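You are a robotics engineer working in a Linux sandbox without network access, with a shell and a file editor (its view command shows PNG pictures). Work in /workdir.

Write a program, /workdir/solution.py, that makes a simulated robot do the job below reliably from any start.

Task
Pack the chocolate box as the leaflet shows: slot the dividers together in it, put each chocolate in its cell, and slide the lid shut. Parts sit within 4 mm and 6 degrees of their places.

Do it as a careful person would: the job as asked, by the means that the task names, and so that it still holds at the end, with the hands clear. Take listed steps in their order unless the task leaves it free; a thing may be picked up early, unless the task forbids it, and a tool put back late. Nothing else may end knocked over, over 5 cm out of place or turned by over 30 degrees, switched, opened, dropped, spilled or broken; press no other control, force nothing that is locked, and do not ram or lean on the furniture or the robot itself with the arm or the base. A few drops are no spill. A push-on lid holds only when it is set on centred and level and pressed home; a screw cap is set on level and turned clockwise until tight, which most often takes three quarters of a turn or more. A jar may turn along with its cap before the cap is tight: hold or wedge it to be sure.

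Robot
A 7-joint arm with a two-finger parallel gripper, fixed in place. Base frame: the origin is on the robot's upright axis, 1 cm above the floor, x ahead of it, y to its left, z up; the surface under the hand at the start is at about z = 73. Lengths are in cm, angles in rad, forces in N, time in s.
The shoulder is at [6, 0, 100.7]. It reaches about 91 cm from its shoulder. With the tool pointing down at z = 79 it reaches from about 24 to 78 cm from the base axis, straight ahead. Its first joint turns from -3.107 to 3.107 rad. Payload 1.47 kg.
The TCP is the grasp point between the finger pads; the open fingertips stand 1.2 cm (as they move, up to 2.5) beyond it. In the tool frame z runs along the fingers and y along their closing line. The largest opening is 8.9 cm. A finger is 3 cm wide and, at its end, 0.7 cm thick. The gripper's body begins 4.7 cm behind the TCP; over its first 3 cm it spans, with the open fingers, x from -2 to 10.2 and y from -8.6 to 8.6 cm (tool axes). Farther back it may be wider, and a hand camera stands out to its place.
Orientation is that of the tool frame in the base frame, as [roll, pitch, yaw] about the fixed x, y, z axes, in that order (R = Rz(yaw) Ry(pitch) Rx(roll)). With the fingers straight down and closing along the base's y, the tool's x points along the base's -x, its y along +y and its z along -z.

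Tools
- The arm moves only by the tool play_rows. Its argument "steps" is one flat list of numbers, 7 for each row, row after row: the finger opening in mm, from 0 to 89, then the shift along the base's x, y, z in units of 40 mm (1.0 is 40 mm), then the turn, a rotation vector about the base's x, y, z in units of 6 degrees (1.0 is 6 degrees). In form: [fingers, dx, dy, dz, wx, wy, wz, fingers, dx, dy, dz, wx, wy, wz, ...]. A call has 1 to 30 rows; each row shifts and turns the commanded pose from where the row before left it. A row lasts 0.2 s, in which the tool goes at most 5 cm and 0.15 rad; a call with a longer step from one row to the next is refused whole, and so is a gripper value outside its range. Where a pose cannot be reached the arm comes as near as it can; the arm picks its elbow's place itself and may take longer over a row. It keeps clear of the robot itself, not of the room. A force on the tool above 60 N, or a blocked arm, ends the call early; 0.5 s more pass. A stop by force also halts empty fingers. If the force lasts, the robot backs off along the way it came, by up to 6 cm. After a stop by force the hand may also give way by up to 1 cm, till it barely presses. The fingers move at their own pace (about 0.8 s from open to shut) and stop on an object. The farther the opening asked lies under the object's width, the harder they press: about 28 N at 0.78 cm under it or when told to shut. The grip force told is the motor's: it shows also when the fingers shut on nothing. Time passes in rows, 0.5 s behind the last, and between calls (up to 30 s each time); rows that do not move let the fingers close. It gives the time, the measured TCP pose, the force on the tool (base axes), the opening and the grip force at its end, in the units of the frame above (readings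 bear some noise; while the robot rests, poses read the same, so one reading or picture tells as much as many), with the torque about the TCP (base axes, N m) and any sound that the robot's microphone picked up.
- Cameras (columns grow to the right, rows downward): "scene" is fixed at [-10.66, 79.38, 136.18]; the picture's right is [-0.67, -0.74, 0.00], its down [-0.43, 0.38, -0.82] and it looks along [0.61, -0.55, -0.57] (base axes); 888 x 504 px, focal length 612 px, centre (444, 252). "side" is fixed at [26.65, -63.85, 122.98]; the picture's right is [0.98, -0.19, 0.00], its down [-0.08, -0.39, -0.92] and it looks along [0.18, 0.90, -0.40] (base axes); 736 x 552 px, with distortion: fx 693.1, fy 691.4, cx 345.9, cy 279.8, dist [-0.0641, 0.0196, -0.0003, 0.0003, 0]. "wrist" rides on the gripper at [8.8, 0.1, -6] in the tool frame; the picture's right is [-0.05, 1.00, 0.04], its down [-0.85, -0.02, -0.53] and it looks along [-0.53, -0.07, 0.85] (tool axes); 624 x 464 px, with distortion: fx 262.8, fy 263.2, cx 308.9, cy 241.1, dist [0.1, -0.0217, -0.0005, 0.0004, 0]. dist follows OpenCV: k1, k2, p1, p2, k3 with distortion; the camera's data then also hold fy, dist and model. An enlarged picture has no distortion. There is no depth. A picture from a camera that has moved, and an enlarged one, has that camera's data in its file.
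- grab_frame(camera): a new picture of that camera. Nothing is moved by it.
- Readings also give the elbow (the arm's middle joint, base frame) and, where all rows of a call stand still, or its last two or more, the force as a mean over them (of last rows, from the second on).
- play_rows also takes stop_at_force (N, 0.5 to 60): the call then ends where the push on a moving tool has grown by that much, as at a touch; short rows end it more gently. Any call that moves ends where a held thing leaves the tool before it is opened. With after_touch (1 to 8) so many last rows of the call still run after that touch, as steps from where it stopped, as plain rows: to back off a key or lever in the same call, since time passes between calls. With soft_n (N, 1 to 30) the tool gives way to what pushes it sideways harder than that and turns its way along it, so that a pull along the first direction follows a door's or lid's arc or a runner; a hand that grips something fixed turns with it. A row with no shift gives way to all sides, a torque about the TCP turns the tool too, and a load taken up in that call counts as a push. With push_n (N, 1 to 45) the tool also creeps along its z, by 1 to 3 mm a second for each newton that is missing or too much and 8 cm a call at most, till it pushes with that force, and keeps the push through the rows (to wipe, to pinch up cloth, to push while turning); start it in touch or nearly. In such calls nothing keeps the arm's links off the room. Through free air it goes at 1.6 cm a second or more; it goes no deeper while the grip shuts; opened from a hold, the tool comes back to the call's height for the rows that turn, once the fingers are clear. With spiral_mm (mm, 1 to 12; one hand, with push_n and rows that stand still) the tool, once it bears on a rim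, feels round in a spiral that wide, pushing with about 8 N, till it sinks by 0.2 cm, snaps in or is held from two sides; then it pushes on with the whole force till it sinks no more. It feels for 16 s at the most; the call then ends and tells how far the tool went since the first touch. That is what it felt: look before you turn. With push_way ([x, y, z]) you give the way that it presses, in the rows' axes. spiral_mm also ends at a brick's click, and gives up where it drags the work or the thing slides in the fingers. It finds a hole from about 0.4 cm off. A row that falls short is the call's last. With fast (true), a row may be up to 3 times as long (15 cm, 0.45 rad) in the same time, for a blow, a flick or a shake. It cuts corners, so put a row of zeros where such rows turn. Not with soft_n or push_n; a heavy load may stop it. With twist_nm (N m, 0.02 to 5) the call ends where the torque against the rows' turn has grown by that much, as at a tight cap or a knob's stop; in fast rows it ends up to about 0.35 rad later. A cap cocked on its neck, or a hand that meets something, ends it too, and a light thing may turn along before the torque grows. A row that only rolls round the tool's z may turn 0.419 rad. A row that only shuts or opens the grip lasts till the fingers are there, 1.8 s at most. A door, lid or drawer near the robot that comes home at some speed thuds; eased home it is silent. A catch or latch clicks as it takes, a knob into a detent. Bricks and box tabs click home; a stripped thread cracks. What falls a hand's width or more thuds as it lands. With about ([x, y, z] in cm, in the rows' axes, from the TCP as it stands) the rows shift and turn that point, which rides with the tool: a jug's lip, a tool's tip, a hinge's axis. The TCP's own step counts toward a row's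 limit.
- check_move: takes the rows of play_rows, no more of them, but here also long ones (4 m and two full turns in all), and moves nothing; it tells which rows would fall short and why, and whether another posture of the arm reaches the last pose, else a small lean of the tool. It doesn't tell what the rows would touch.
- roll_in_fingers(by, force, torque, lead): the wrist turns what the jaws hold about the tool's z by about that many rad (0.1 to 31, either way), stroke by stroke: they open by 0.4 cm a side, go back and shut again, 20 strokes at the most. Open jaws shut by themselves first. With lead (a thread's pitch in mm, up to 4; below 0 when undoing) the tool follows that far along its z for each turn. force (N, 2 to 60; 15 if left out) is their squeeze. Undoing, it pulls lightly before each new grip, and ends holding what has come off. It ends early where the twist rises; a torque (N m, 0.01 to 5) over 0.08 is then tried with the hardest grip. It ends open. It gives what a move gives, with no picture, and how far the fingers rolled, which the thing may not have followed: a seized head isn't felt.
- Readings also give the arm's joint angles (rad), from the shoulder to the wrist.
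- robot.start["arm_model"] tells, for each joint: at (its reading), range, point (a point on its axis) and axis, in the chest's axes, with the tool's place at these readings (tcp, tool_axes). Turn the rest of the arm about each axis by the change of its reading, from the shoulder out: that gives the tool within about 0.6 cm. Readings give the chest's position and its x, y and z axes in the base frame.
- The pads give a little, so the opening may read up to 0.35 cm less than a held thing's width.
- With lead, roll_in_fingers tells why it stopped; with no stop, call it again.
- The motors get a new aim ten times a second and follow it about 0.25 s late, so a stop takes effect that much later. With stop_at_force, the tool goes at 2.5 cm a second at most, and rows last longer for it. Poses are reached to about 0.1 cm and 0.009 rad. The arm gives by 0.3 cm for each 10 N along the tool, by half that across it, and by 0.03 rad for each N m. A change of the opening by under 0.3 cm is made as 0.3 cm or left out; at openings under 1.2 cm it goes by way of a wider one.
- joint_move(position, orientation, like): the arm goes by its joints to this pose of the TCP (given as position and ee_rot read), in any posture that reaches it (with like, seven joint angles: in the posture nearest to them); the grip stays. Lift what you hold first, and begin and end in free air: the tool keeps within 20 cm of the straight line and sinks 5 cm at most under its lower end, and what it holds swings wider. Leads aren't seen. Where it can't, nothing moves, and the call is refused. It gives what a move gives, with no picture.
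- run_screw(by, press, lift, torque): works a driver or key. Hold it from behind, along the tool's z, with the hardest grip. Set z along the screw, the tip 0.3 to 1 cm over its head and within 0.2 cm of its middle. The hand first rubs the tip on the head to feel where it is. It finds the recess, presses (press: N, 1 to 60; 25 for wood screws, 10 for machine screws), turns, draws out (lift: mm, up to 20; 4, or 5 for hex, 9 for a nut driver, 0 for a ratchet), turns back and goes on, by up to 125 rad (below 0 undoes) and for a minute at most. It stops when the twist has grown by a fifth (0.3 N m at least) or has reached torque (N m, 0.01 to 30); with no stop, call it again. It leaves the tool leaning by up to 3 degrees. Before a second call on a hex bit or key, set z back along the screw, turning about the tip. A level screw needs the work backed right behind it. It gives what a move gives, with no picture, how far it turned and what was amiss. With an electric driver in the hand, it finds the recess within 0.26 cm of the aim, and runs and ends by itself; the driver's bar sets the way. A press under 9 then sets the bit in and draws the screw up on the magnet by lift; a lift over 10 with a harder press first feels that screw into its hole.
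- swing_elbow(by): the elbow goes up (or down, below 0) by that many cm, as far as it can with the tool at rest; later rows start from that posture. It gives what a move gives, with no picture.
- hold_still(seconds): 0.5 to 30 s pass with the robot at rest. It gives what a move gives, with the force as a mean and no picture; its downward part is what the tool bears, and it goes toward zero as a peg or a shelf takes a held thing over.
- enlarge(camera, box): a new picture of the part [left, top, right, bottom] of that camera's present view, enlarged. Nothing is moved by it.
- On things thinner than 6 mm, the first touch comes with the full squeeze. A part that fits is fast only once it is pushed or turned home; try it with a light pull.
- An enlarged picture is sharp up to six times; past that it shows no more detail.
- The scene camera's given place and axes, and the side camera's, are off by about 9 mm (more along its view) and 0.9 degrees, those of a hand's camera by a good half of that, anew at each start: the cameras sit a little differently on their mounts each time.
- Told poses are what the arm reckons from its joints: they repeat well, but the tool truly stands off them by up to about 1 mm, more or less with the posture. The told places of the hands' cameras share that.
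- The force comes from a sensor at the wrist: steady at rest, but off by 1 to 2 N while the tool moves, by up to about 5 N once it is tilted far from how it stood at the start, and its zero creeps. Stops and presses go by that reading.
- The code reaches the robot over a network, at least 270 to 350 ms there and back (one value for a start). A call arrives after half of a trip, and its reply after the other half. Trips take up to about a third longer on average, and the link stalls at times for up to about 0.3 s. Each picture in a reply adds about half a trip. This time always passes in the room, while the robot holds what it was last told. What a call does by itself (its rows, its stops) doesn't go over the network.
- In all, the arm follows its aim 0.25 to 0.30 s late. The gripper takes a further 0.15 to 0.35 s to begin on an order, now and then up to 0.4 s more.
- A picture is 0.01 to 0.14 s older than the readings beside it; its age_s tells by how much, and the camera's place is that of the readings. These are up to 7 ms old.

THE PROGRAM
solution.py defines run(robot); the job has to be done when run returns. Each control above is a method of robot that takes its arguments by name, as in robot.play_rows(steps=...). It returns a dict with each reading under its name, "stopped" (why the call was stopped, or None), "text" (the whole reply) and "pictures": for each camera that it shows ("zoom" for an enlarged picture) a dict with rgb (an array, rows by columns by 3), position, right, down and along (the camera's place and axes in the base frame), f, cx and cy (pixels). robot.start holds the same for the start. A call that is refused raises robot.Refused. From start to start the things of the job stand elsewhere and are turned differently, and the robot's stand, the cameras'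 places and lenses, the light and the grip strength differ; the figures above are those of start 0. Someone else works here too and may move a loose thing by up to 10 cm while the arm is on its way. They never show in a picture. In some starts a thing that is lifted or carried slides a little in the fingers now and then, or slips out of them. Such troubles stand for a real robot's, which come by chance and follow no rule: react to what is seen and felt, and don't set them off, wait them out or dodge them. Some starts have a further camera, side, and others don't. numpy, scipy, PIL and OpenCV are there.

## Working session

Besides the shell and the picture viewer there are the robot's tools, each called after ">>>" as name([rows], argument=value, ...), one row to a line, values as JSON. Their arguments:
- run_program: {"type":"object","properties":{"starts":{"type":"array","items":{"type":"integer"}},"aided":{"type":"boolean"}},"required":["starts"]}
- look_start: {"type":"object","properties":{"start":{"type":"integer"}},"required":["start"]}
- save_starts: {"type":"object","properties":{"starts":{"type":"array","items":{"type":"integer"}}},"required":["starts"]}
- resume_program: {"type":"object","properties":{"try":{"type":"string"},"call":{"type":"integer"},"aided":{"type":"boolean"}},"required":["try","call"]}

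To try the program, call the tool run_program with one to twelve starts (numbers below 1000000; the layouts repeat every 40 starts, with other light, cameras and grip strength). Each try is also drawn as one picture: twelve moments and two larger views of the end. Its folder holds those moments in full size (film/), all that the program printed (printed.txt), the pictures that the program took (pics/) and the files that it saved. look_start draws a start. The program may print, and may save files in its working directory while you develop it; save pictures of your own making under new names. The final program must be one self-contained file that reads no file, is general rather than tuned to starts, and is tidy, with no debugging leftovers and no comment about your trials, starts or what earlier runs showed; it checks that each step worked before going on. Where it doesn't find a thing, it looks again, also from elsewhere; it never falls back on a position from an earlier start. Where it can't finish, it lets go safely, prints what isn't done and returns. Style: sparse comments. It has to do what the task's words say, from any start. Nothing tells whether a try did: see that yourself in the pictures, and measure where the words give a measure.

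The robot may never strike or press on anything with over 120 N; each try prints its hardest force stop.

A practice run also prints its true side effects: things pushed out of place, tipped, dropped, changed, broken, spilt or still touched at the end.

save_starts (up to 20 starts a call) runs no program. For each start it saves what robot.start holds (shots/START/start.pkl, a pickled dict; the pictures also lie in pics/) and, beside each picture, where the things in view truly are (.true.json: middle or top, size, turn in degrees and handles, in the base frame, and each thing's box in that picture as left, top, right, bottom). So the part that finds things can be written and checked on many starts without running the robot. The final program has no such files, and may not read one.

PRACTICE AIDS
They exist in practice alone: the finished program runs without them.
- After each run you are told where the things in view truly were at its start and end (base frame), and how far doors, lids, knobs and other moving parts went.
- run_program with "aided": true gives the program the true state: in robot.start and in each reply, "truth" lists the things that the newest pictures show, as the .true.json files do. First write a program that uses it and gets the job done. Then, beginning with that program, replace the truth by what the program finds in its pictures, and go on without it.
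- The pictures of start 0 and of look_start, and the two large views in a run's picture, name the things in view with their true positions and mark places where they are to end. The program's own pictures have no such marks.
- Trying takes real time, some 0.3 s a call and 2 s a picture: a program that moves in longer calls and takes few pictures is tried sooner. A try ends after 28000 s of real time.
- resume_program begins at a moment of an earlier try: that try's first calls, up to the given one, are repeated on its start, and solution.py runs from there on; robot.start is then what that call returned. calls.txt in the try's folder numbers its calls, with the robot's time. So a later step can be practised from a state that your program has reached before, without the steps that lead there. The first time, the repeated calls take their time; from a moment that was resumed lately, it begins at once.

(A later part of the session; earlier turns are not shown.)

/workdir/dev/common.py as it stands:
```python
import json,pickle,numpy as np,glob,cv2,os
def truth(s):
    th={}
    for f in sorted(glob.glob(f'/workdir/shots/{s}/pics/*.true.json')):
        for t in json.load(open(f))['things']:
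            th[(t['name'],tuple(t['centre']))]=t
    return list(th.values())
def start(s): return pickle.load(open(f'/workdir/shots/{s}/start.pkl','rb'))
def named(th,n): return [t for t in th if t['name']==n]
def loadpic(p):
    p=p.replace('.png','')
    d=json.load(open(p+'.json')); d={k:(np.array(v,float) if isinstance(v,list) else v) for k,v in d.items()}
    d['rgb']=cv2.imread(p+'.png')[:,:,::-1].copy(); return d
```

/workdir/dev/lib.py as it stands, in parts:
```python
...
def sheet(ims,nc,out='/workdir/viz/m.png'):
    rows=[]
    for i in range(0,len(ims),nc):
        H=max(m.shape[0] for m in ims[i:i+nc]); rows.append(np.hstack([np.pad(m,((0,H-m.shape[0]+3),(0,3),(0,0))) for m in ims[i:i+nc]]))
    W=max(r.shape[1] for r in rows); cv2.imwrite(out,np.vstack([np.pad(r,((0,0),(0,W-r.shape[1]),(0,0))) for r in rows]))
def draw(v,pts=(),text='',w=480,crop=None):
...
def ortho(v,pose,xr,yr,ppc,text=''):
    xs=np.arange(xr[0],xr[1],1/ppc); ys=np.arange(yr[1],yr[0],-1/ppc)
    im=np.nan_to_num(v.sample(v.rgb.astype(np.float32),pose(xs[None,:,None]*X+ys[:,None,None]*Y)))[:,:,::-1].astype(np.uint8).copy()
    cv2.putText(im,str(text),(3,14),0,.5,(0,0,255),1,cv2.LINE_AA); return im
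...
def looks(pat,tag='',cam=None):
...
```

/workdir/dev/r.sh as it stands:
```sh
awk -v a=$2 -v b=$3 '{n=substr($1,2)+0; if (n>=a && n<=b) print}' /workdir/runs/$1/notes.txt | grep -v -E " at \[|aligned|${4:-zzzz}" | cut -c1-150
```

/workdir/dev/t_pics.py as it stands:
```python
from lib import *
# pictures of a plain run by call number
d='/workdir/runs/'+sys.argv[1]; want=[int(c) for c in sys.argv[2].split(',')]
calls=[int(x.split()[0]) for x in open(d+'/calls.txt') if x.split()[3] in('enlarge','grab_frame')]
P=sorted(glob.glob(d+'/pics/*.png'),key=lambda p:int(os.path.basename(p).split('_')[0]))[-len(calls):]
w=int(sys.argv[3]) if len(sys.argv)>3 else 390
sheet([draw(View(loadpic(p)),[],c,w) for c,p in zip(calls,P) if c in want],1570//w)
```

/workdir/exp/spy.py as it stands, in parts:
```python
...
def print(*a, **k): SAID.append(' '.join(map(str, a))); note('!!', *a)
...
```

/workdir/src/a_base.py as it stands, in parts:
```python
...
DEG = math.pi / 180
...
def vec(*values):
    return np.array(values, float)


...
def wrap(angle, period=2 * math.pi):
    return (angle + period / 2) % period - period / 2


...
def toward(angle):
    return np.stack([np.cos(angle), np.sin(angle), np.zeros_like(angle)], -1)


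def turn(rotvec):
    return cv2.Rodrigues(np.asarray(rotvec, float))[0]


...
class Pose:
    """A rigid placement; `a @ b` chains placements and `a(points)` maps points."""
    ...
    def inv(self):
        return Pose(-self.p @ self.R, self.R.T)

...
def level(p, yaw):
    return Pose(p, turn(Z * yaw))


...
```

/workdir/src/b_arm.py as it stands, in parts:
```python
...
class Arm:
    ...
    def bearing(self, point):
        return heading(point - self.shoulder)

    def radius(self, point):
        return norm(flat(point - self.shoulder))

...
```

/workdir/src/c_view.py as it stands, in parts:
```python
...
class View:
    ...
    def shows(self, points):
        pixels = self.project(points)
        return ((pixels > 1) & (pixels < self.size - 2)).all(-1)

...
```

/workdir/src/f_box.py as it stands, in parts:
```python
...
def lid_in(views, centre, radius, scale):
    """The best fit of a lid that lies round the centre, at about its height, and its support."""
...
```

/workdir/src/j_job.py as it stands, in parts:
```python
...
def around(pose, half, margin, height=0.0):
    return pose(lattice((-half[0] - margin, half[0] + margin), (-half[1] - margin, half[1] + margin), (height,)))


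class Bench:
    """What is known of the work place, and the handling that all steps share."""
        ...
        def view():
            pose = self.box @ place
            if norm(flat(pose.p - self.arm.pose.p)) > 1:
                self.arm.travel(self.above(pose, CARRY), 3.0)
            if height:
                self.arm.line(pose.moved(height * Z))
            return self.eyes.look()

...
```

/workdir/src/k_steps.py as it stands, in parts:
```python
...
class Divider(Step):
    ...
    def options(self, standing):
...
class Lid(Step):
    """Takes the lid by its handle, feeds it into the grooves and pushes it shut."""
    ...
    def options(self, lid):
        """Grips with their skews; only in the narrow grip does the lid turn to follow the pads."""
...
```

View /workdir/viz/m.png

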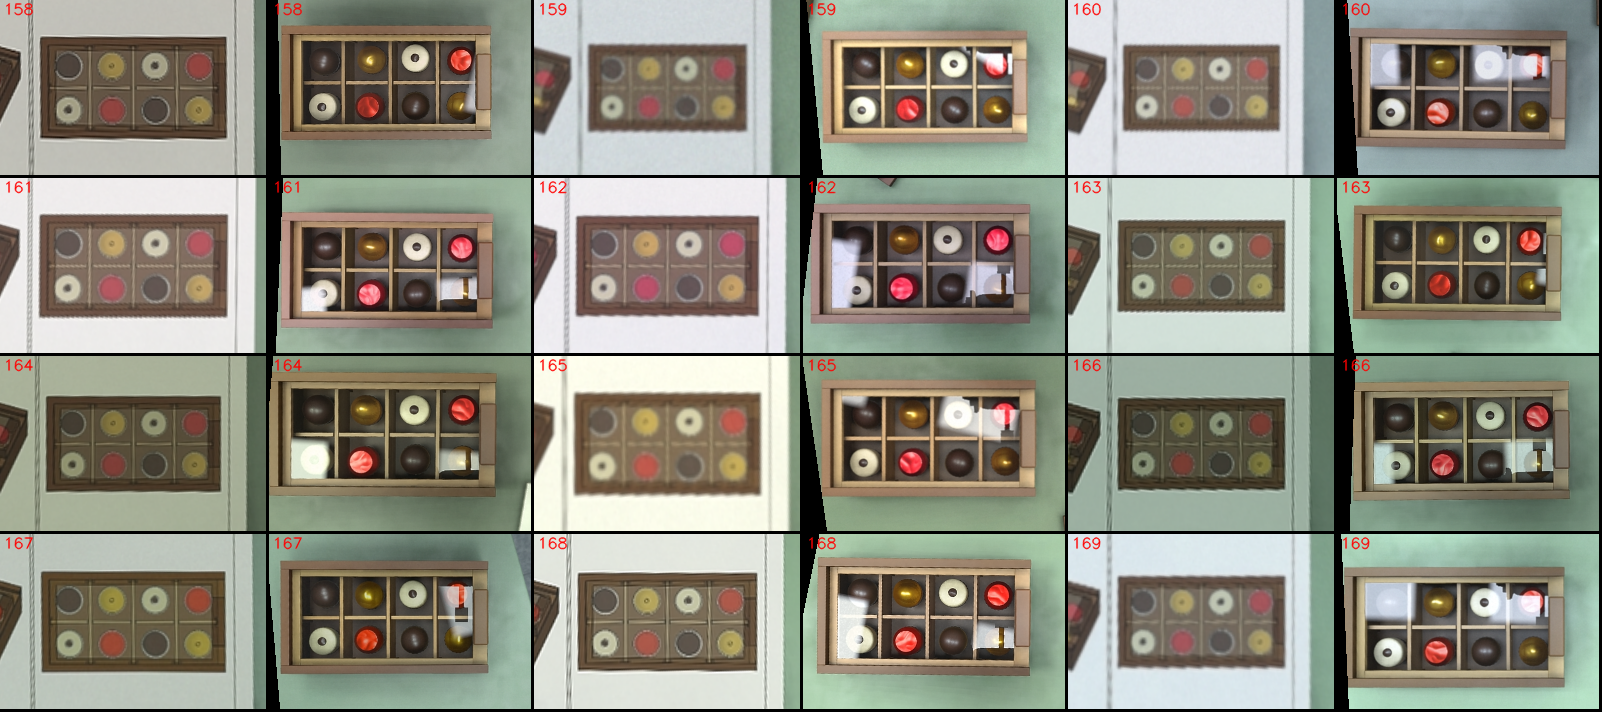

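View /workdir/runs/072_start162/film.png

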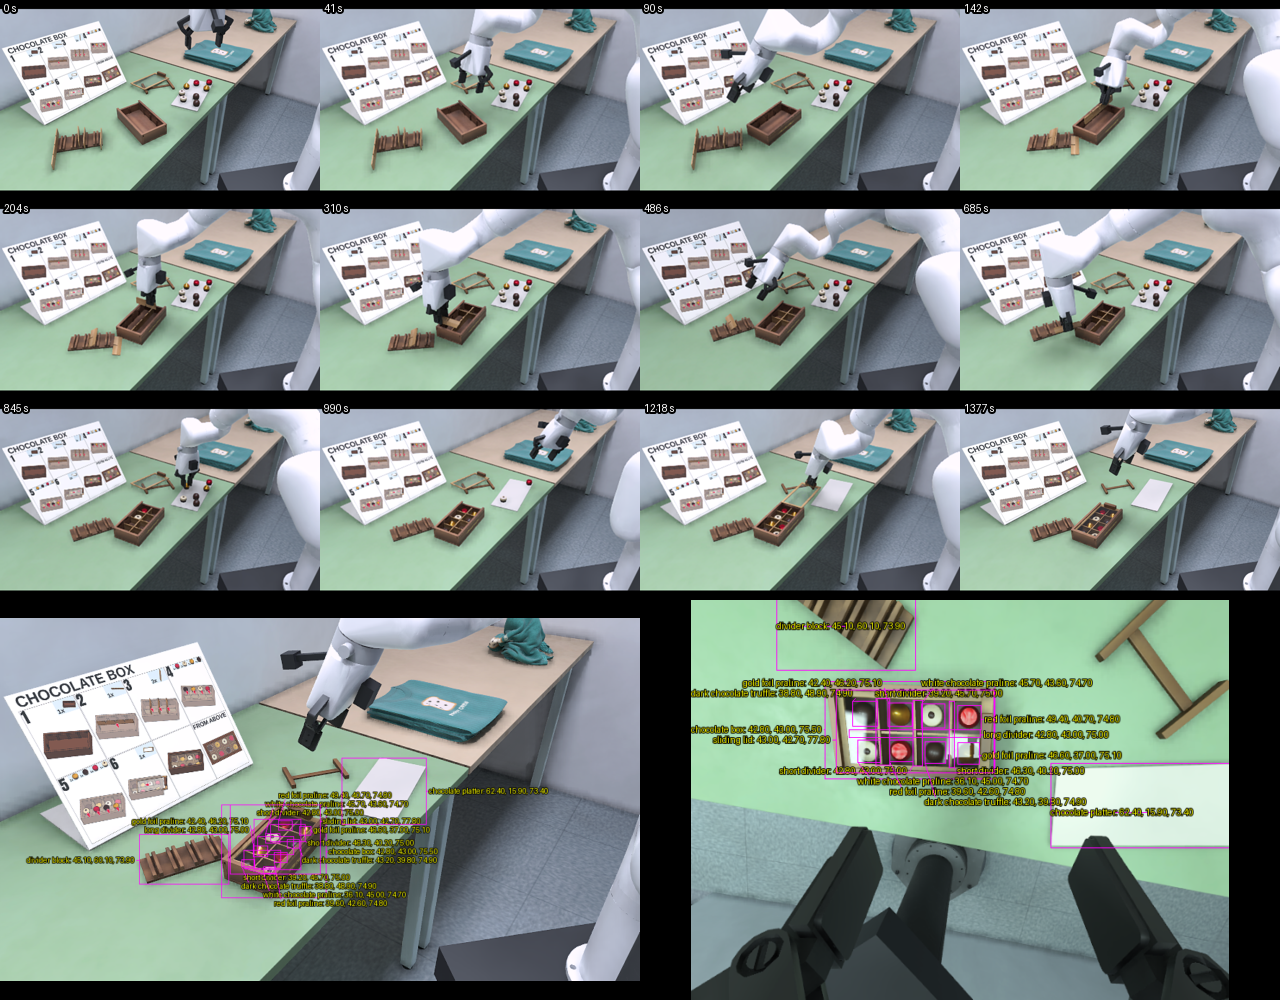

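```bash
cd /workdir/dev && export OMP_NUM_THREADS=1 OPENBLAS_NUM_THREADS=1 && awk '$2>80 && $2<170 && ($4=="enlarge"||$4=="grab_frame"){printf "%s(%s) ",$1,$2}' ../runs/072_start162/calls.txt; C=$(awk '$2>80 && $2<170 && ($4=="enlarge"||$4=="grab_frame"){printf "%s,",$1}' ../runs/072_start162/calls.txt); python t_pics.py 072_start162 ${C%,} 390; cat ../runs/072_start162/printed.txt
```

```text
40(85.6) 42(90.7) 44(94.0) 46(96.9) 48(106.5) 55(123.7) 58(130.0) 60(133.0) 62(136.2) 65(143.4) 66(144.2) 67(144.8) Short divider 3: the divider had to be moved clear.
Short divider 3: the fingers did not get hold of the part.
Short divider 3: the divider had to be moved clear.
The lid: the lid is not seen to sit right in the fingers.
The box is packed and its lid is shut.
```

View /workdir/viz/m.png

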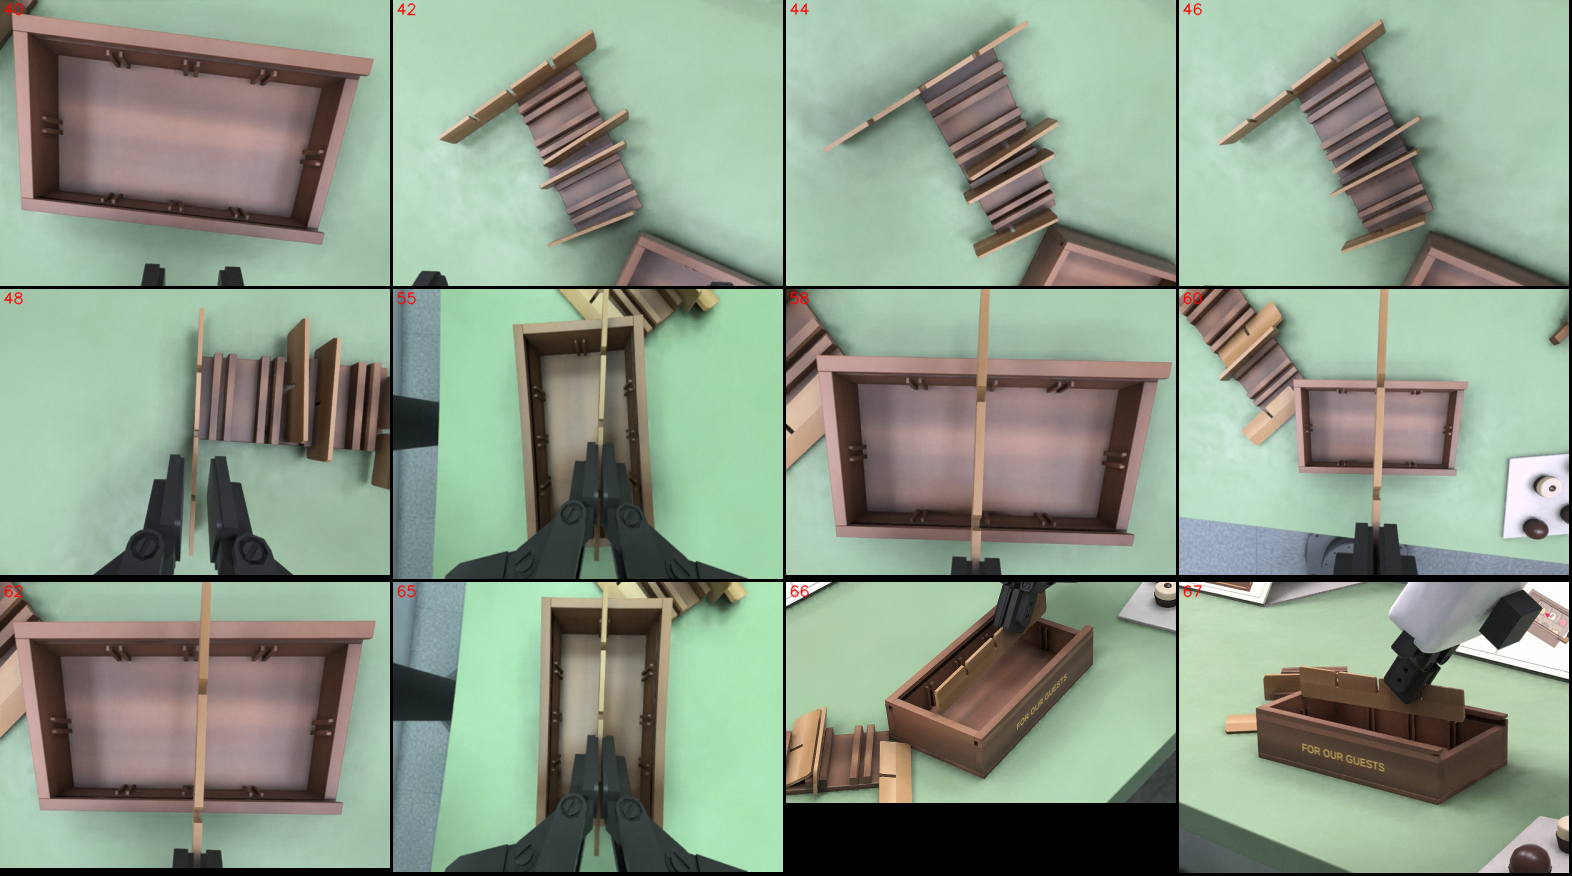

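View /workdir/runs/072_start166/film.png

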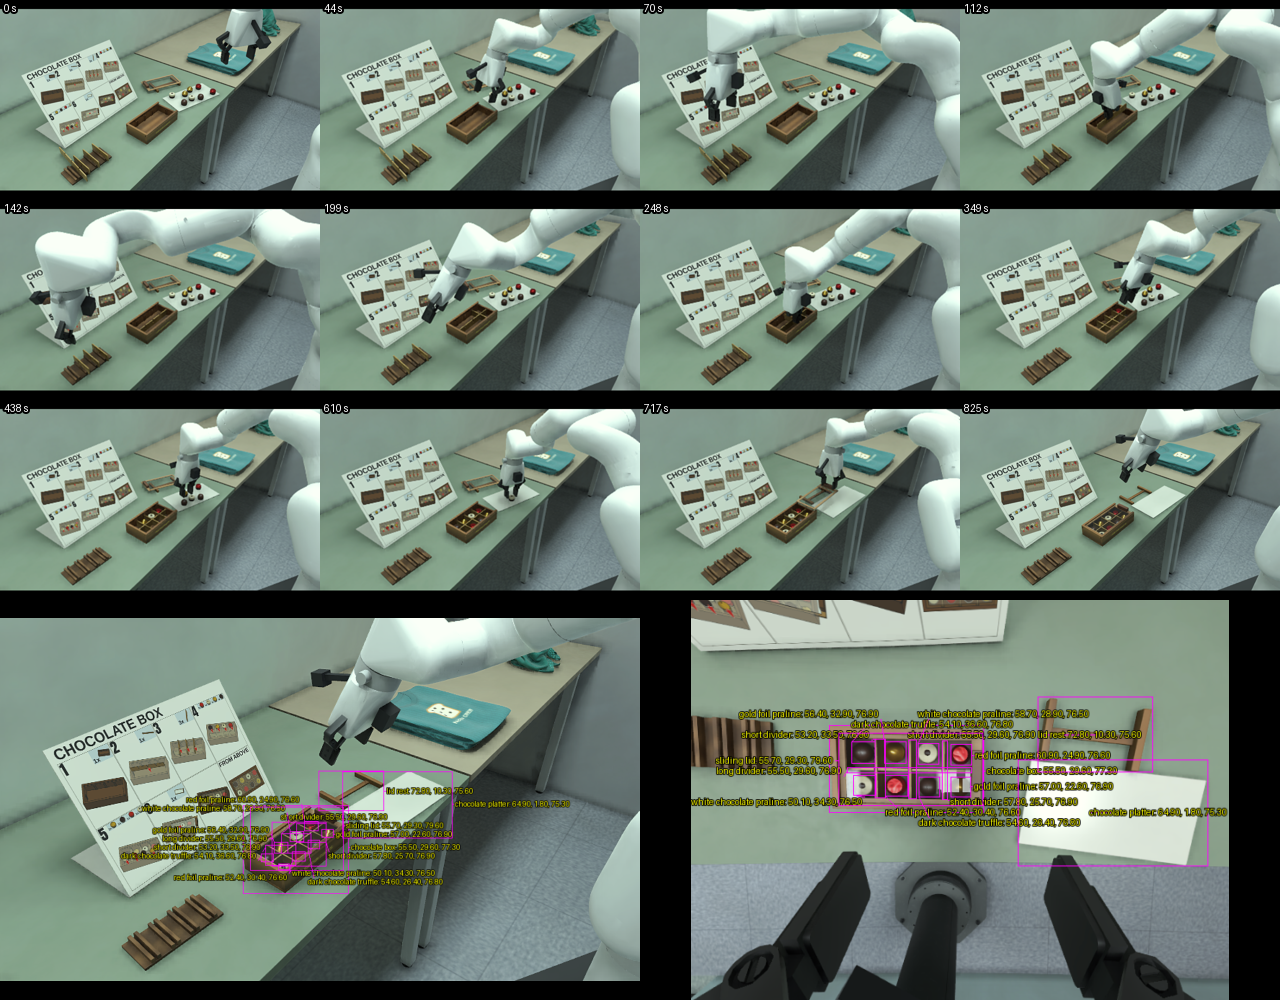

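```bash
cd /workdir && grep -B3 -A2 "dragged" runs/0[3-6]*/notes.txt | grep -A2 -E " lid [01]\." | grep dragged | cut -c1-110; sed -n 1,135p src/b_arm.py; grep -n "def grips" -A22 src/b_arm.py src/d_kit.py src/a_base.py | head -60
```

```text
runs/030_start20/notes.txt:#32 dragged [1.60 0.30 3.60] None
runs/031_start20/notes.txt:#32 dragged [1.50 0.50 3.60] None
runs/032_start20/notes.txt:#347 dragged [1.70 0.10 4.10] None
runs/038_start46/notes.txt:#325 dragged [-11.84 -1.94 -0.000] [0.30 -1.10 0.80] None
runs/042_start60/notes.txt:#332 dragged [-10.80 -5.24 -0.000] [1.60 1.10 2.70] None
runs/050_start20/notes.txt:#32 dragged [-10.80 -5.23 -0.000] [1.40 0.50 3.60] None
runs/058_start66/notes.txt:#344 dragged [-8.71 -8.25 -0.000] [1.70 1.50 3.70] None
runs/063_start66/notes.txt:#362 dragged [-8.71 -8.25 -0.000] [1.50 1.20 3.70] None
runs/063_start86/notes.txt:#430 dragged [-11.84 -1.95 -0.000] [0.80 -0.20 3.00] None
runs/064_start100/notes.txt:#327 dragged [-10.80 -5.24 -0.000] [3.10 0.60 4.00] None
runs/064_start100/notes.txt:#351 dragged [-10.79 -5.24 -0.000] [2.50 0.000 3.70] None
runs/064_start100/notes.txt:#374 dragged [-10.79 -5.25 -0.000] [1.70 0.000 1.80] None
# ---------------------------------------------------------------- the arm

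WIDE, HOVER, CARRY = 8.9, 8.8, 10.5
HAND = np.array([(0, 4, 0, 2.2), (0, -4, 0, 2.2), (0, 5.5, -5.5, 3.2), (0, -5.5, -5.5, 3.2),
                 (0, 0, -11, 6.5), (0, 0, -18, 5.5), (0, 0, -26, 7), (10, 0, -7, 3), (-6, 0, -12, 3)])
NO_LOAD = np.zeros((0, 3))


def fingertip(opening):
    """How far the fingertips stand beyond the TCP."""
    return math.sqrt(5.47 ** 2 - ((opening - 1.9) / 2) ** 2) - 2.97


def finger_room(pose, opening, points):
    """How far the points stay from the fingers."""
    x, y, z = np.moveaxis(pose.inv()(points), -1, 0)
    x, y, z = abs(x), abs(y) - opening / 2, z - fingertip(opening)
    plate = np.max([x - 1.5, y - 0.7, z], 0)
    backing = np.max([x - 0.85, y - 1.35 + np.minimum(z + 3.3, 0), z + 0.75], 0)
    return np.minimum(plate, backing).min(-1)


def grips(tip, width, yaws=(0, math.pi)):
    """Tool poses that put the fingertips at this point of a part, each with the cost of its lean."""
    for yaw, lean in itertools.product(yaws, range(-35, 36, 5)):
        R = pointing_down(yaw) @ turn(Y * lean * DEG)
        yield abs(lean) / 10, Pose(tip - R[:, 2] * fingertip(width), R)


def skewed(pose, degrees):
    """The pose leant across the closing line; a light part follows the pads as it is lifted."""
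    return pose @ Pose(2 * Z, turn(X * degrees * DEG)) @ Pose(-2 * Z)


class Slipped(Trouble):
    """The held thing left the fingers."""


class Unreached(Trouble):
    """The arm found no way to a pose."""


class Arm:
    def __init__(self, robot):
        self.robot = robot
        self.update(robot.start)
        self.shoulder = np.add(robot.start["chest position"], robot.start["arm_model"]["point"][1])
        self.asked = WIDE
        self.table = 74.0
        self.leaflet, self.load = None, NO_LOAD

    def ask(self, control, **arguments):
        try:
            self.update(getattr(self.robot, control)(**arguments))
        except self.robot.Refused as refusal:
            raise Unreached(f"the arm refused a move ({refusal})") from None

    def update(self, reply):
        self.reply, self.opening = reply, reply["opening"]
        self.pose = Pose(reply["position"], Rotation.from_euler("xyz", reply["ee_rot"]).as_matrix())

    def bearing(self, point):
        return heading(point - self.shoulder)

    def radius(self, point):
        return norm(flat(point - self.shoulder))

    def posture(self, pose):
        """With the elbow up: the wrist's distance from the shoulder, its bend and its roll."""
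        flange = pose.p - 24.7 * pose.z - self.shoulder
        forearm = flat(flange)
        for _ in range(3):
            side = unit(forearm - pose.z * (forearm @ pose.z))
            wrist = flange - 7.6 * side
            stretch = norm(wrist)
            fold = math.acos(min(1.0, (stretch ** 2 + 35.1 ** 2 - 29.8 ** 2) / (2 * 35.1 * stretch)))
            pitch = math.asin(wrist[2] / stretch) - fold - 0.222
            forearm = math.cos(pitch) * unit(flat(wrist)) + math.sin(pitch) * Z
        bend = math.asin(pose.z @ np.cross(unit(np.cross(Z, wrist)), forearm) * 0.999)
        return stretch, bend, math.atan2(side @ pose.y, side @ pose.x)

    def room(self, pose):
        """The hand's distance from the leaflet."""
        if self.leaflet is None:
            return 99.0
        frame, span = self.leaflet
        balls = np.vstack([HAND, np.pad(self.load, ((0, 0), (0, 1)))])
        centres = (pose(balls[:, :3]) - frame.p) @ frame.R
        return (np.linalg.norm(centres - np.clip(centres, *span), axis=1) - balls[:, 3]).min()

    def effort(self, *poses):
        """Zero for easy poses, growing for awkward ones, infinite for impossible ones."""
        total = 0.0
        for pose in poses:
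            stretch, bend, roll = self.posture(pose)
            room, lowest = self.room(pose), (pose(HAND[2:, :3])[:, 2] - HAND[2:, 3]).min()
            if not (19 < stretch < 64 and self.radius(pose.p) > 26 and bend > 0.25
                    and abs(roll) < 2.75 and room > -1 and lowest > self.table + 3):
                return math.inf
            total += (max(0, stretch - 60) / 4 + max(0, 24 - stretch) / 5 + 3 * max(0, 0.5 - bend)
                      + max(0, abs(roll) - 2.2) + max(0, 3 - room) ** 2)
        return total

    def play(self, poses, **options):
        """Runs through the poses and tells whether something stopped the arm."""
        for first in range(0, len(poses), 30):
            rows, before = [], self.pose
            for pose in poses[first:first + 30]:
                rows += [10 * self.asked, *(pose.p - before.p) / 4,
                         *turn_of(pose.R @ before.R.T) / (6 * DEG)]
                before = pose
            self.ask("play_rows", steps=[float(v) for v in rows], **options)
            if "left the tool" in (self.reply["stopped"] or ""):
                raise Slipped("the part slipped out of the fingers")
            if self.reply["stopped"] or self.pose.gap(before)[0] > 0.9 or self.pose.gap(before)[1] > 0.03:
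                return True
        return False

    def steps(self, start, goal, pace):
        distance, angle = start.gap(goal)
        count = max(1, math.ceil(max(distance / pace, angle / min(0.11, 0.06 * pace))))
        return [start.blend(goal, (i + 1) / count) for i in range(count)]

    def line(self, goal, pace=2.0):
        if self.play(self.steps(self.pose, goal, pace) + [goal]):
            raise Trouble("the arm was held up")

    def feel(self, goal, force=5.0, pace=0.5):
        """Moves slowly and tells whether it touched something on the way."""
        return self.play(self.steps(self.pose, goal, pace), stop_at_force=force)

    def settle(self, goal, tolerance=0.05, lever=8.0):
        """Small corrections fall in the motors' dead band, so each goes by a short detour."""
        for _ in range(6):
            shift, angle = goal.p - self.pose.p, goal.gap(self.pose)[1]
src/b_arm.py:23:def grips(tip, width, yaws=(0, math.pi)):
src/b_arm.py-24-    """Tool poses that put the fingertips at this point of a part, each with the cost of its lean."""
src/b_arm.py-25-    for yaw, lean in itertools.product(yaws, range(-35, 36, 5)):
src/b_arm.py-26-        R = pointing_down(yaw) @ turn(Y * lean * DEG)
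src/b_arm.py-27-        yield abs(lean) / 10, Pose(tip - R[:, 2] * fingertip(width), R)
src/b_arm.py-28-
src/b_arm.py-29-
src/b_arm.py-30-def skewed(pose, degrees):
src/b_arm.py-31-    """The pose leant across the closing line; a light part follows the pads as it is lifted."""
src/b_arm.py-32-    return pose @ Pose(2 * Z, turn(X * degrees * DEG)) @ Pose(-2 * Z)
src/b_arm.py-33-
src/b_arm.py-34-
src/b_arm.py-35-class Slipped(Trouble):
src/b_arm.py-36-    """The held thing left the fingers."""
src/b_arm.py-37-
src/b_arm.py-38-
src/b_arm.py-39-class Unreached(Trouble):
src/b_arm.py-40-    """The arm found no way to a pose."""
src/b_arm.py-41-
src/b_arm.py-42-
src/b_arm.py-43-class Arm:
src/b_arm.py-44-    def __init__(self, robot):
src/b_arm.py-45-        self.robot = robot
```

```bash
cd /workdir/dev && export OMP_NUM_THREADS=1 OPENBLAS_NUM_THREADS=1 && cat > t_drag.py <<'E'
from lib import *
st=pickle.load(open('/workdir/shots/0/start.pkl','rb'))
class R: start=st
for run,call in (('038_start46',325),('042_start60',332),('063_start66',362),('063_start86',430),('064_start100',327)):
    S=[l for l in looks(run,'Lid.find') if l.call<call][-2:]; l=S[0]
    b=Bench(R); b.box=l.box; b.scale=l.scale; b.arm.table=l.table
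    if getattr(l,'leaflet',None): b.arm.leaflet=Pose(*l.leaflet[0]),np.array(l.leaflet[1])
    T={t['name']:t for t in l.truth}
    lid,score=lid_in([s.view for s in S],vec(*T['sliding lid']['centre'][:2],l.table+1.2),12,l.scale)
    step=Lid(b); out=toward(b.arm.bearing(lid.p))
    print(run,round(score,2),lid.p,'yaw vs bearing',round(wrap(lid.yaw-b.arm.bearing(lid.p))/DEG),'handle r',round(b.arm.radius(lid(step.handle.p)),1),'tilt',round(lid.tilt/DEG))
    for a in (-25,0,25):
        print('  turn',a,[round(min(c for c,_ in step.options(Pose(lid.p-d*out,turn(Z*a*DEG)@lid.R))),1) for d in (0,2,3,4,4.5,6,8,10,12)])
E
python t_drag.py; bash r.sh 064_start100 315 400 | cut -c1-120
```

```text
038_start46 0.97 [84.951 12.941 76.698] yaw vs bearing 87 handle r 80.9 tilt 0
  turn -25 [inf, inf, inf, 18.2, 17.8, 9.4, 5.7, 3.7, 2.7]
  turn 0 [inf, inf, inf, inf, 18.6, 13.8, 8.5, 3.4, 2.4]
  turn 25 [inf, 17.0, 6.3, 5.8, 5.6, 3.7, 2.5, 1.6, 1.5]
042_start60 1.0 [81.103 36.426 76.06 ] yaw vs bearing -25 handle r 91.2 tilt 0
  turn -25 [inf, inf, inf, inf, inf, inf, 14.1, 8.3, 5.2]
  turn 0 [inf, inf, inf, inf, inf, 18.7, 9.8, 6.6, 5.6]
  turn 25 [inf, inf, inf, inf, inf, inf, 9.9, 8.6, 7.9]
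063_start66 1.0 [62.024 53.062 76.232] yaw vs bearing -99 handle r 76.4 tilt 5
  turn -25 [2.8, 1.8, 1.7, 1.2, 1.1, 1.1, 1.1, 1.5, 1.5]
  turn 0 [inf, 16.0, 11.6, 7.3, 7.1, 2.9, 1.9, 1.5, 1.5]
  turn 25 [inf, 18.1, 14.1, 10.4, 6.9, 4.5, 3.3, 2.2, 1.6]
063_start86 1.0 [85.045 13.039 76.852] yaw vs bearing 87 handle r 81.1 tilt 0
  turn -25 [inf, inf, inf, 18.2, 14.8, 9.7, 5.7, 4.0, 3.0]
  turn 0 [inf, inf, inf, inf, 19.1, 13.9, 8.5, 3.4, 2.4]
  turn 25 [inf, inf, 6.7, 6.2, 5.9, 3.9, 2.6, 1.6, 1.5]
064_start100 0.98 [81.098 36.45  76.12 ] yaw vs bearing -26 handle r 91.2 tilt 1
  turn -25 [inf, inf, inf, inf, inf, inf, 14.1, 7.6, 5.1]
  turn 0 [inf, inf, inf, inf, inf, 18.7, 9.7, 6.6, 5.6]
  turn 25 [inf, inf, inf, inf, inf, inf, 9.9, 8.6, 7.9]
#316 drop [-0.07 0.04 0.03] None 10.10 -0.20 1.38 -0.96
#320 box 1.00 [-0.06 0.12 -0.06]
#320 Chocolate 8 (white) 1.00 True [-0.08 -0.03 0.000]
#324 lid 0.98
#327 dragged [-10.80 -5.24 -0.000] [3.10 0.60 4.00] None
#330 box 1.00 [-0.010 -0.017 -0.007]
#330 lid at 0.000 0.10
#334 lid 0.93
#334 lid grip 4.89 20.00 0 0.77
#336 hover 0.96
#340 took 0.000 4.89 22.90 [-0.009 0.001 -0.06]
#340 !! The lid: the fingers did not get hold of the part.
#344 box 1.00 [-0.016 0.001 -0.02]
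#344 lid at 0.000 0.11
#348 lid 0.98
#351 dragged [-10.79 -5.24 -0.000] [2.50 0.000 3.70] None
#354 box 1.00 [-0.003 0.010 0.05]
#354 lid at 0.000 0.09
#358 lid 0.93
#358 lid grip 4.89 20.00 0 0.58
#360 hover 0.96
#363 took 0.000 4.89 23.00 [0.016 -0.010 -0.06]
#363 !! The lid: the fingers did not get hold of the part.
#367 box 1.00 [0.03 -0.011 -0.018]
#367 lid at 0.000 0.08
#371 lid 1.00
#374 dragged [-10.79 -5.25 -0.000] [1.70 0.000 1.80] None
#377 box 1.00 [0.018 0.003 0.010]
#377 lid at 0.000 0.09
#381 lid 0.98
#381 lid grip 4.89 30.00 0 5.99
#383 hover 0.64
#386 took 5.11 4.89 28.00 [-0.03 0.004 -0.04]
#389 box 0.53 [-0.03 -0.014 -0.012]
#393 lid in hand 1 2 0.97 [-0.02 0.10 -0.11] [-0.016 -0.005 -0.005]
```

```bash
cd /workdir/dev && export OMP_NUM_THREADS=1 OPENBLAS_NUM_THREADS=1 && cat > t_drag2.py <<'E'
from lib import *
ims=[]
for run,calls in (('038_start46',[325]),('042_start60',[332]),('058_start66',[344]),('063_start66',[362]),('063_start86',[430]),('064_start100',[327,351,374])):
    A=list(looks(run,'Lid.find'))
    for call in calls:
        for l in ([l for l in A if l.call<call][-1],[l for l in A if l.call>call][1]):
            T={t['name']:t for t in l.truth}
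            print(run,l.call,[(n[-5:],T[n]['centre'][:2],T[n]['yaw'],T[n]['tilt']) for n in ('sliding lid','lid rest','chocolate platter') if n in T])
            if run in('063_start86','064_start100','063_start66','042_start60'): ims.append(draw(l.view,text=run[4:]+' %d'%l.call,w=385))
sheet(ims,4)
E
python t_drag2.py
```

```text
038_start46 322 [('g lid', [85.0, 13.0], 96.0, 0), (' rest', [83.9, 11.5], -80.0, 0), ('atter', [69.4, 3.6], -77.0, 0)]
038_start46 332 [('g lid', [75.9, 11.7], 98.0, 0), (' rest', [78.5, 10.7], -77.0, 0), ('atter', [69.2, 3.6], -77.0, 0)]
042_start60 329 [('g lid', [81.2, 36.4], 0.0, 0), (' rest', [83.0, 36.8], -69.0, 0), ('atter', [61.7, 23.7], -44.0, 0)]
042_start60 339 [('g lid', [70.9, 32.9], 10.0, 0), (' rest', [82.9, 36.7], -69.0, 0), ('atter', [59.5, 21.6], -38.0, 0)]
058_start66 341 [('g lid', [62.1, 52.9], -55.0, 5), (' rest', [67.4, 48.4], -60.0, 0), ('atter', [50.1, 36.3], -43.0, 0)]
058_start66 351 [('g lid', [53.0, 45.7], -41.0, 0), (' rest', [67.7, 48.5], -61.0, 0), ('atter', [48.8, 34.5], -41.0, 0)]
063_start66 359 [('g lid', [62.1, 52.9], -55.0, 5), (' rest', [67.4, 48.4], -60.0, 0), ('atter', [50.1, 36.3], -43.0, 0)]
063_start66 369 [('g lid', [53.0, 45.6], -40.0, 0), (' rest', [67.6, 48.4], -61.0, 0), ('atter', [48.7, 34.4], -40.0, 0)]
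063_start86 426 [('g lid', [85.0, 13.0], 96.0, 0), (' rest', [83.9, 11.5], -80.0, 0), ('atter', [69.4, 3.6], -77.0, 0)]
063_start86 439 [('g lid', [73.5, 11.5], 99.0, 7), (' rest', [78.6, 10.9], -77.0, 0), ('atter', [69.2, 3.6], -77.0, 0)]
064_start100 324 [('g lid', [81.2, 36.5], 0.0, 0), (' rest', [82.9, 36.8], -68.0, 0), ('atter', [61.7, 23.8], -44.0, 0)]
064_start100 334 [('g lid', [80.9, 36.4], 0.0, 0), (' rest', [83.1, 36.9], -69.0, 0), ('atter', [60.2, 22.5], -42.0, 0)]
064_start100 348 [('g lid', [80.9, 36.4], 0.0, 0), (' rest', [83.1, 36.9], -69.0, 0), ('atter', [60.2, 22.5], -42.0, 0)]
064_start100 358 [('g lid', [80.7, 36.3], 0.0, 0), (' rest', [83.2, 36.9], -69.0, 0), ('atter', [60.0, 22.4], -42.0, 0)]
064_start100 371 [('g lid', [80.7, 36.3], 0.0, 0), (' rest', [83.2, 36.9], -69.0, 0), ('atter', [60.0, 22.4], -42.0, 0)]
064_start100 381 [('g lid', [72.1, 33.0], 5.0, 7), (' rest', [83.3, 36.9], -69.0, 0), ('atter', [59.8, 22.1], -41.0, 0)]
```

View /workdir/viz/m.png

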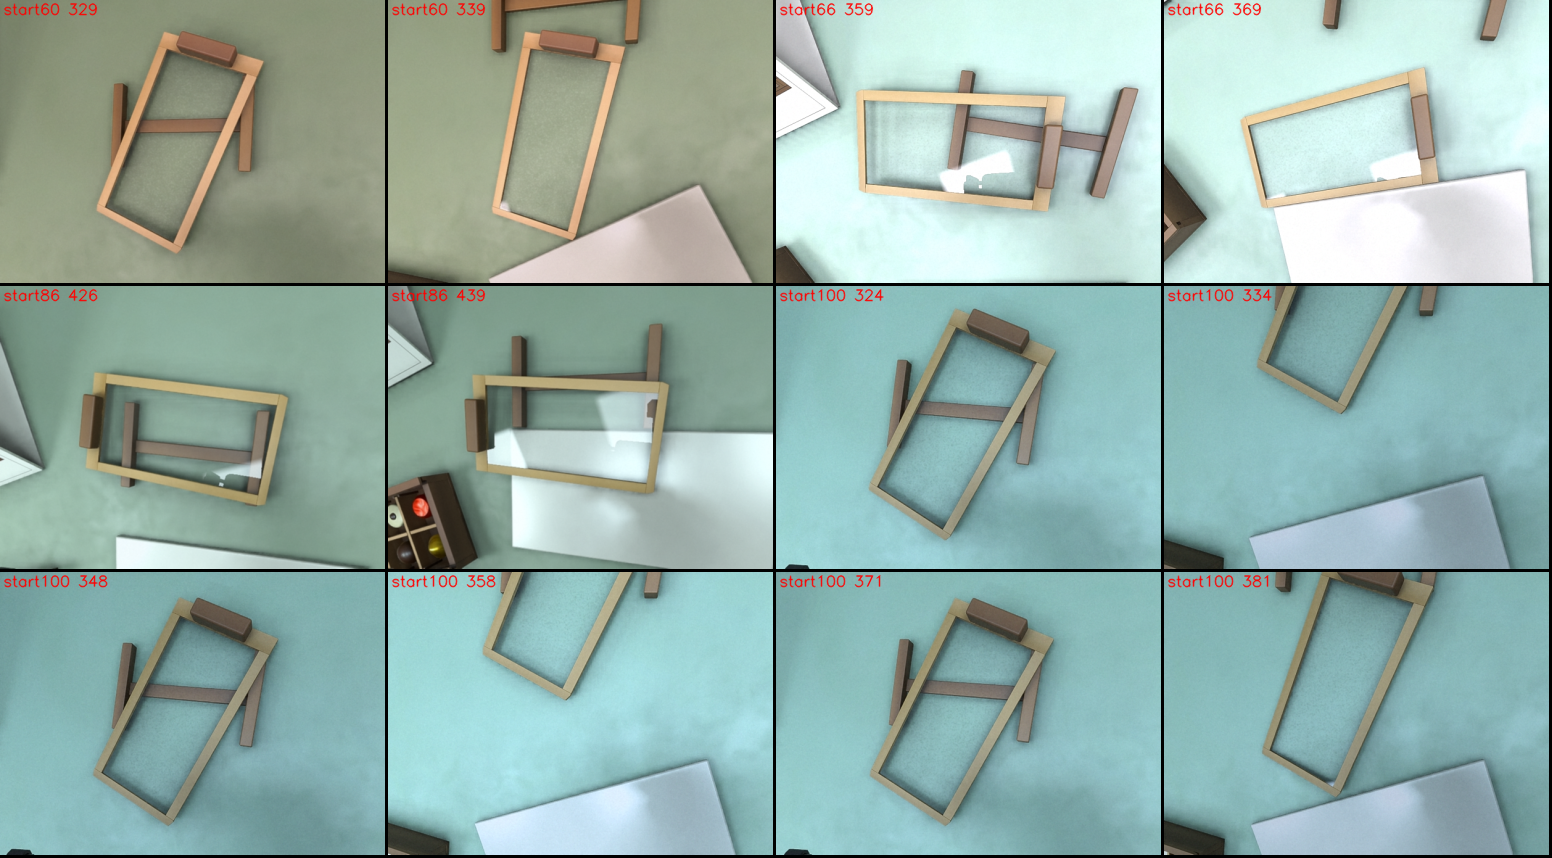

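```bash
cd /workdir/dev && export OMP_NUM_THREADS=1 OPENBLAS_NUM_THREADS=1 && cat ../src/f_box.py ../src/d_kit.py; sed -n 1,94p ../src/c_view.py | grep -n "class Outline" -A28; cat > t_rest.py <<'E'
from lib import *
ims=[]
for run in ('063_start66','042_start60','064_start100','064_start92','064_start94','064_start96','064_start98'):
    best=[]
    for l in looks(run,'Lid.done'):
        T={t['name']:t for t in l.truth}
        if 'lid rest' in T:
            t=T['lid rest']; P=level(vec(*t['centre'][:2],l.table+1.3*l.scale),t['yaw']*DEG)
            if l.view.shows(around(P,(7.5,4.5),0)).all(): best=[l,P,t]
    if best:
        l,P,t=best; print(run,np.array(t['size'])/l.scale,P.inv()(l.view.pose.p))
        ims.append(ortho(l.view,P,(-9*l.scale,9*l.scale),(-6*l.scale,6*l.scale),28/l.scale,run))
sheet(ims[:3],3)
E
python t_rest.py
```

```text
# ---------------------------------------------------------------- finding the box and the lid

def box_in(views, table, centre, radius, scale, heave=0.0):
    """The best fit of the box within the radius, and its support."""
    plan, fits = Plan(centre, radius + 12, 0.3), [(Pose(centre), 0)]
    for guess in plan.search(views, BOX_RIM, scale, [table], np.arange(0, 180, 3) * DEG, 4):
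        fits += [fit(BOX_RIM, scale, pose, views, (1, 1, heave, 0, 0, 0.1)) for pose in (guess, guess.reversed())]
    return strongest(fits)


def calibrate(views, box, scale, heave):
    """The correction to the wrist camera's place under which all views agree on the box."""
    def state(x):
        return Pose().nudged(x[:6]), box.nudged(x[6:12]), scale + x[12]

    def scene(x):
        correction, pose, size = state(x)
        rim = BOX_RIM.at(pose, size)
        return [(view.placed(view.pose @ correction), rim) for view in views]

    best = adjust(scene, (0.5, 0.5, 0.5, 0.01, 0.01, 0.01, 1, 1, heave, 0.002, 0.002, 0.05, 0.04),
                  (1.2, 1, 0.8, 0.6, 0.4, 0.3, 0.2, 0.15, 0.1))
    return *state(best), support(scene(best))


def aligned(view, box, scale):
    """The camera's pose under which the view agrees with the box's pose, and its support."""
    rim, fits = BOX_RIM.at(box, scale), [(view.pose, 0)]
    guesses = Plan(box.p, 17, 0.2).search([view], BOX_RIM, scale, [box.p[2]], box.yaw + vec(-1, 0, 1) * DEG, 6, 0.4)
    for guess in [box] + guesses:
        start = view.pose.moved(box.p - guess.p)
        best = adjust(lambda x: [(view.placed(start.nudged(x)), rim)], (1, 1, 1.5, 0.016, 0.016, 0.016),
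                      (0.4, 0.3, 0.2, 0.15, 0.1))
        pose = start.nudged(best)
        fits.append((pose, support([(view.placed(pose), rim)]) - 0.025 * norm(pose.p - view.pose.p)))
    return strongest(fits)


def fit_lid(views, scale, lid, slack, edges=LID_FRAME):
    """Fits the lid about its handle, by the edges whose side faces the cameras do not see."""
    pivot = Pose(scale * flat(HANDLE))
    sights = [unit(lid.inv()(view.pose.p) - edges.points) for view in views]
    sharp = [edges.part((edges.inward * sight).sum(1) > -0.25 * sight[:, 2]) for sight in sights]

    def placed(x):
        return (lid @ pivot).nudged(x) @ pivot.inv()

    def scene(x):
        return [(view, outline.at(placed(x), scale)) for view, outline in zip(views, sharp)]

    best = adjust(scene, slack, (0.5, 0.35, 0.25, 0.15, 0.1))
    return placed(best), support(scene(best))


def lid_in(views, centre, radius, scale):
    """The best fit of a lid that lies round the centre, at about its height, and its support."""
    plan, fits = Plan(centre, radius + 12, 0.3), [(Pose(centre), 0)]
    for view in views:
        for guess in plan.search([view], LID_FRAME, scale, [centre[2]], np.arange(0, 180, 3) * DEG, 4):
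            for pose in (guess, guess.reversed()):
                pose, score = fit(LID_FRAME, scale, pose, views, (1, 1, 1, 0.15, 0.1, 0.1),
                                  (1.2, 1, 0.8, 0.6, 0.4, 0.25, 0.15, 0.1))
                fits.append((pose, score * has_handle(views, pose, scale)))
    return strongest(fits)


def has_handle(views, lid, scale):
    """Near 1 where the dark handle shows on the lighter frame at the expected end."""
    def red(points):
        values = np.concatenate([view.sample(view.colour, lid(scale * points))[:, 0] for view in views])
        return np.median(values[np.isfinite(values)]) if np.isfinite(values).any() else math.nan

    handle, frame = HANDLE + lattice((-0.3, 0.3), range(-2, 3)), lattice((8.8, 9.1), (-3.9, -3.4, 3.4, 3.9))
    return float(np.clip(np.nan_to_num(1 - red(handle) / (red(frame) + 1)) / 0.12, 0, 1))


# ---------------------------------------------------------------- the kit
# Sizes are those of a kit at scale 1. The box's x points to its open end, the lid's to its handle.

BOX_HALF, BOX_WALL, BOX_FLOOR, BOX_TOP, GROOVE = vec(9.8, 5.35, 0), 0.75, 0.5, 4.7, 3.7
CELLS = [vec(x, y, BOX_FLOOR) for y in (2.375, -2.375) for x in (6.9, 2.3, -2.3, -6.9)]
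SLOTS = 4.6, 0.0, -4.6
LONG, SHORT, DIVIDER_THICK, DIVIDER_HIGH = 17.85, 8.9, 0.3, 2.8
BLOCK_TOP = 1.55
LID_HALF, LID_THICK = vec(9.375, 4.89, 0), 0.4
HANDLE, HANDLE_HALF = vec(8.68, 0, 1.6), vec(0.6, 2.5, 0)

BOX_RIM = Outline.of(mirrored([
    (vec(-9.8, 5.35, 4.7), vec(9.8, 5.35, 4.7), -Y), (vec(-9.05, 4.6, 4.7), vec(8.8, 4.6, 4.7), Y),
    (vec(-9.8, 0, 4.7), vec(-9.8, 5.35, 4.7), X), (vec(-9.05, 0, 4.7), vec(-9.05, 4.6, 4.7), -X),
    (vec(9.8, 0, 3.7), vec(9.8, 3.9, 3.7), -X), (vec(9.05, 0.6, 3.7), vec(9.05, 3.9, 3.7), X),
    (vec(9.8, 4.7, 4.7), vec(9.8, 5.25, 4.7), -X)], Y))
BOX_ENDS = BOX_RIM.part(BOX_RIM.inward[:, 0] != 0)
BOX_SIDES = Outline.of(mirrored([(vec(-9.8, 5.35, 4.7), vec(9.8, 5.35, 4.7), -Y)]
                                + 6 * mirrored([(vec(9.8, 4.9, 4.7), vec(9.8, 5.25, 4.7), -X)], X), Y))
LID_FRAME = Outline.of(mirrored([
    (vec(-8.7, 4.89, 0), vec(9.3, 4.89, 0), -Y), (vec(-8.5, 3.99, 0), vec(7.8, 3.99, 0), Y),
    (vec(9.375, 3.3, 0), vec(9.375, 4.89, 0), -X), (vec(7.975, 3.2, 0), vec(7.975, 3.9, 0), X),
    (vec(-9.375, 0, -0.08), vec(-9.375, 4.5, -0.08), X), (vec(-8.625, 0, 0), vec(-8.625, 3.9, 0), -X)], Y))
LID_ENDS = LID_FRAME.part(LID_FRAME.inward[:, 0] != 0)
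LID_WINDOW = [LID_FRAME.part((LID_FRAME.inward @ way > 0) & (LID_FRAME.points @ way > 0)) for way in (X, -X, Y, -Y)]

Traceback (most recent call last):
  File "/workdir/dev/t_rest.py", line 13, in <module>
    sheet(ims[:3],3)
    ~~~~~^^^^^^^^^^^
  File "/workdir/dev/lib.py", line 8, in sheet
    W=max(r.shape[1] for r in rows); cv2.imwrite(out,np.vstack([np.pad(r,((0,0),(0,W-r.shape[1]),(0,0))) for r in rows]))
ValueError: max() iterable argument is empty
```

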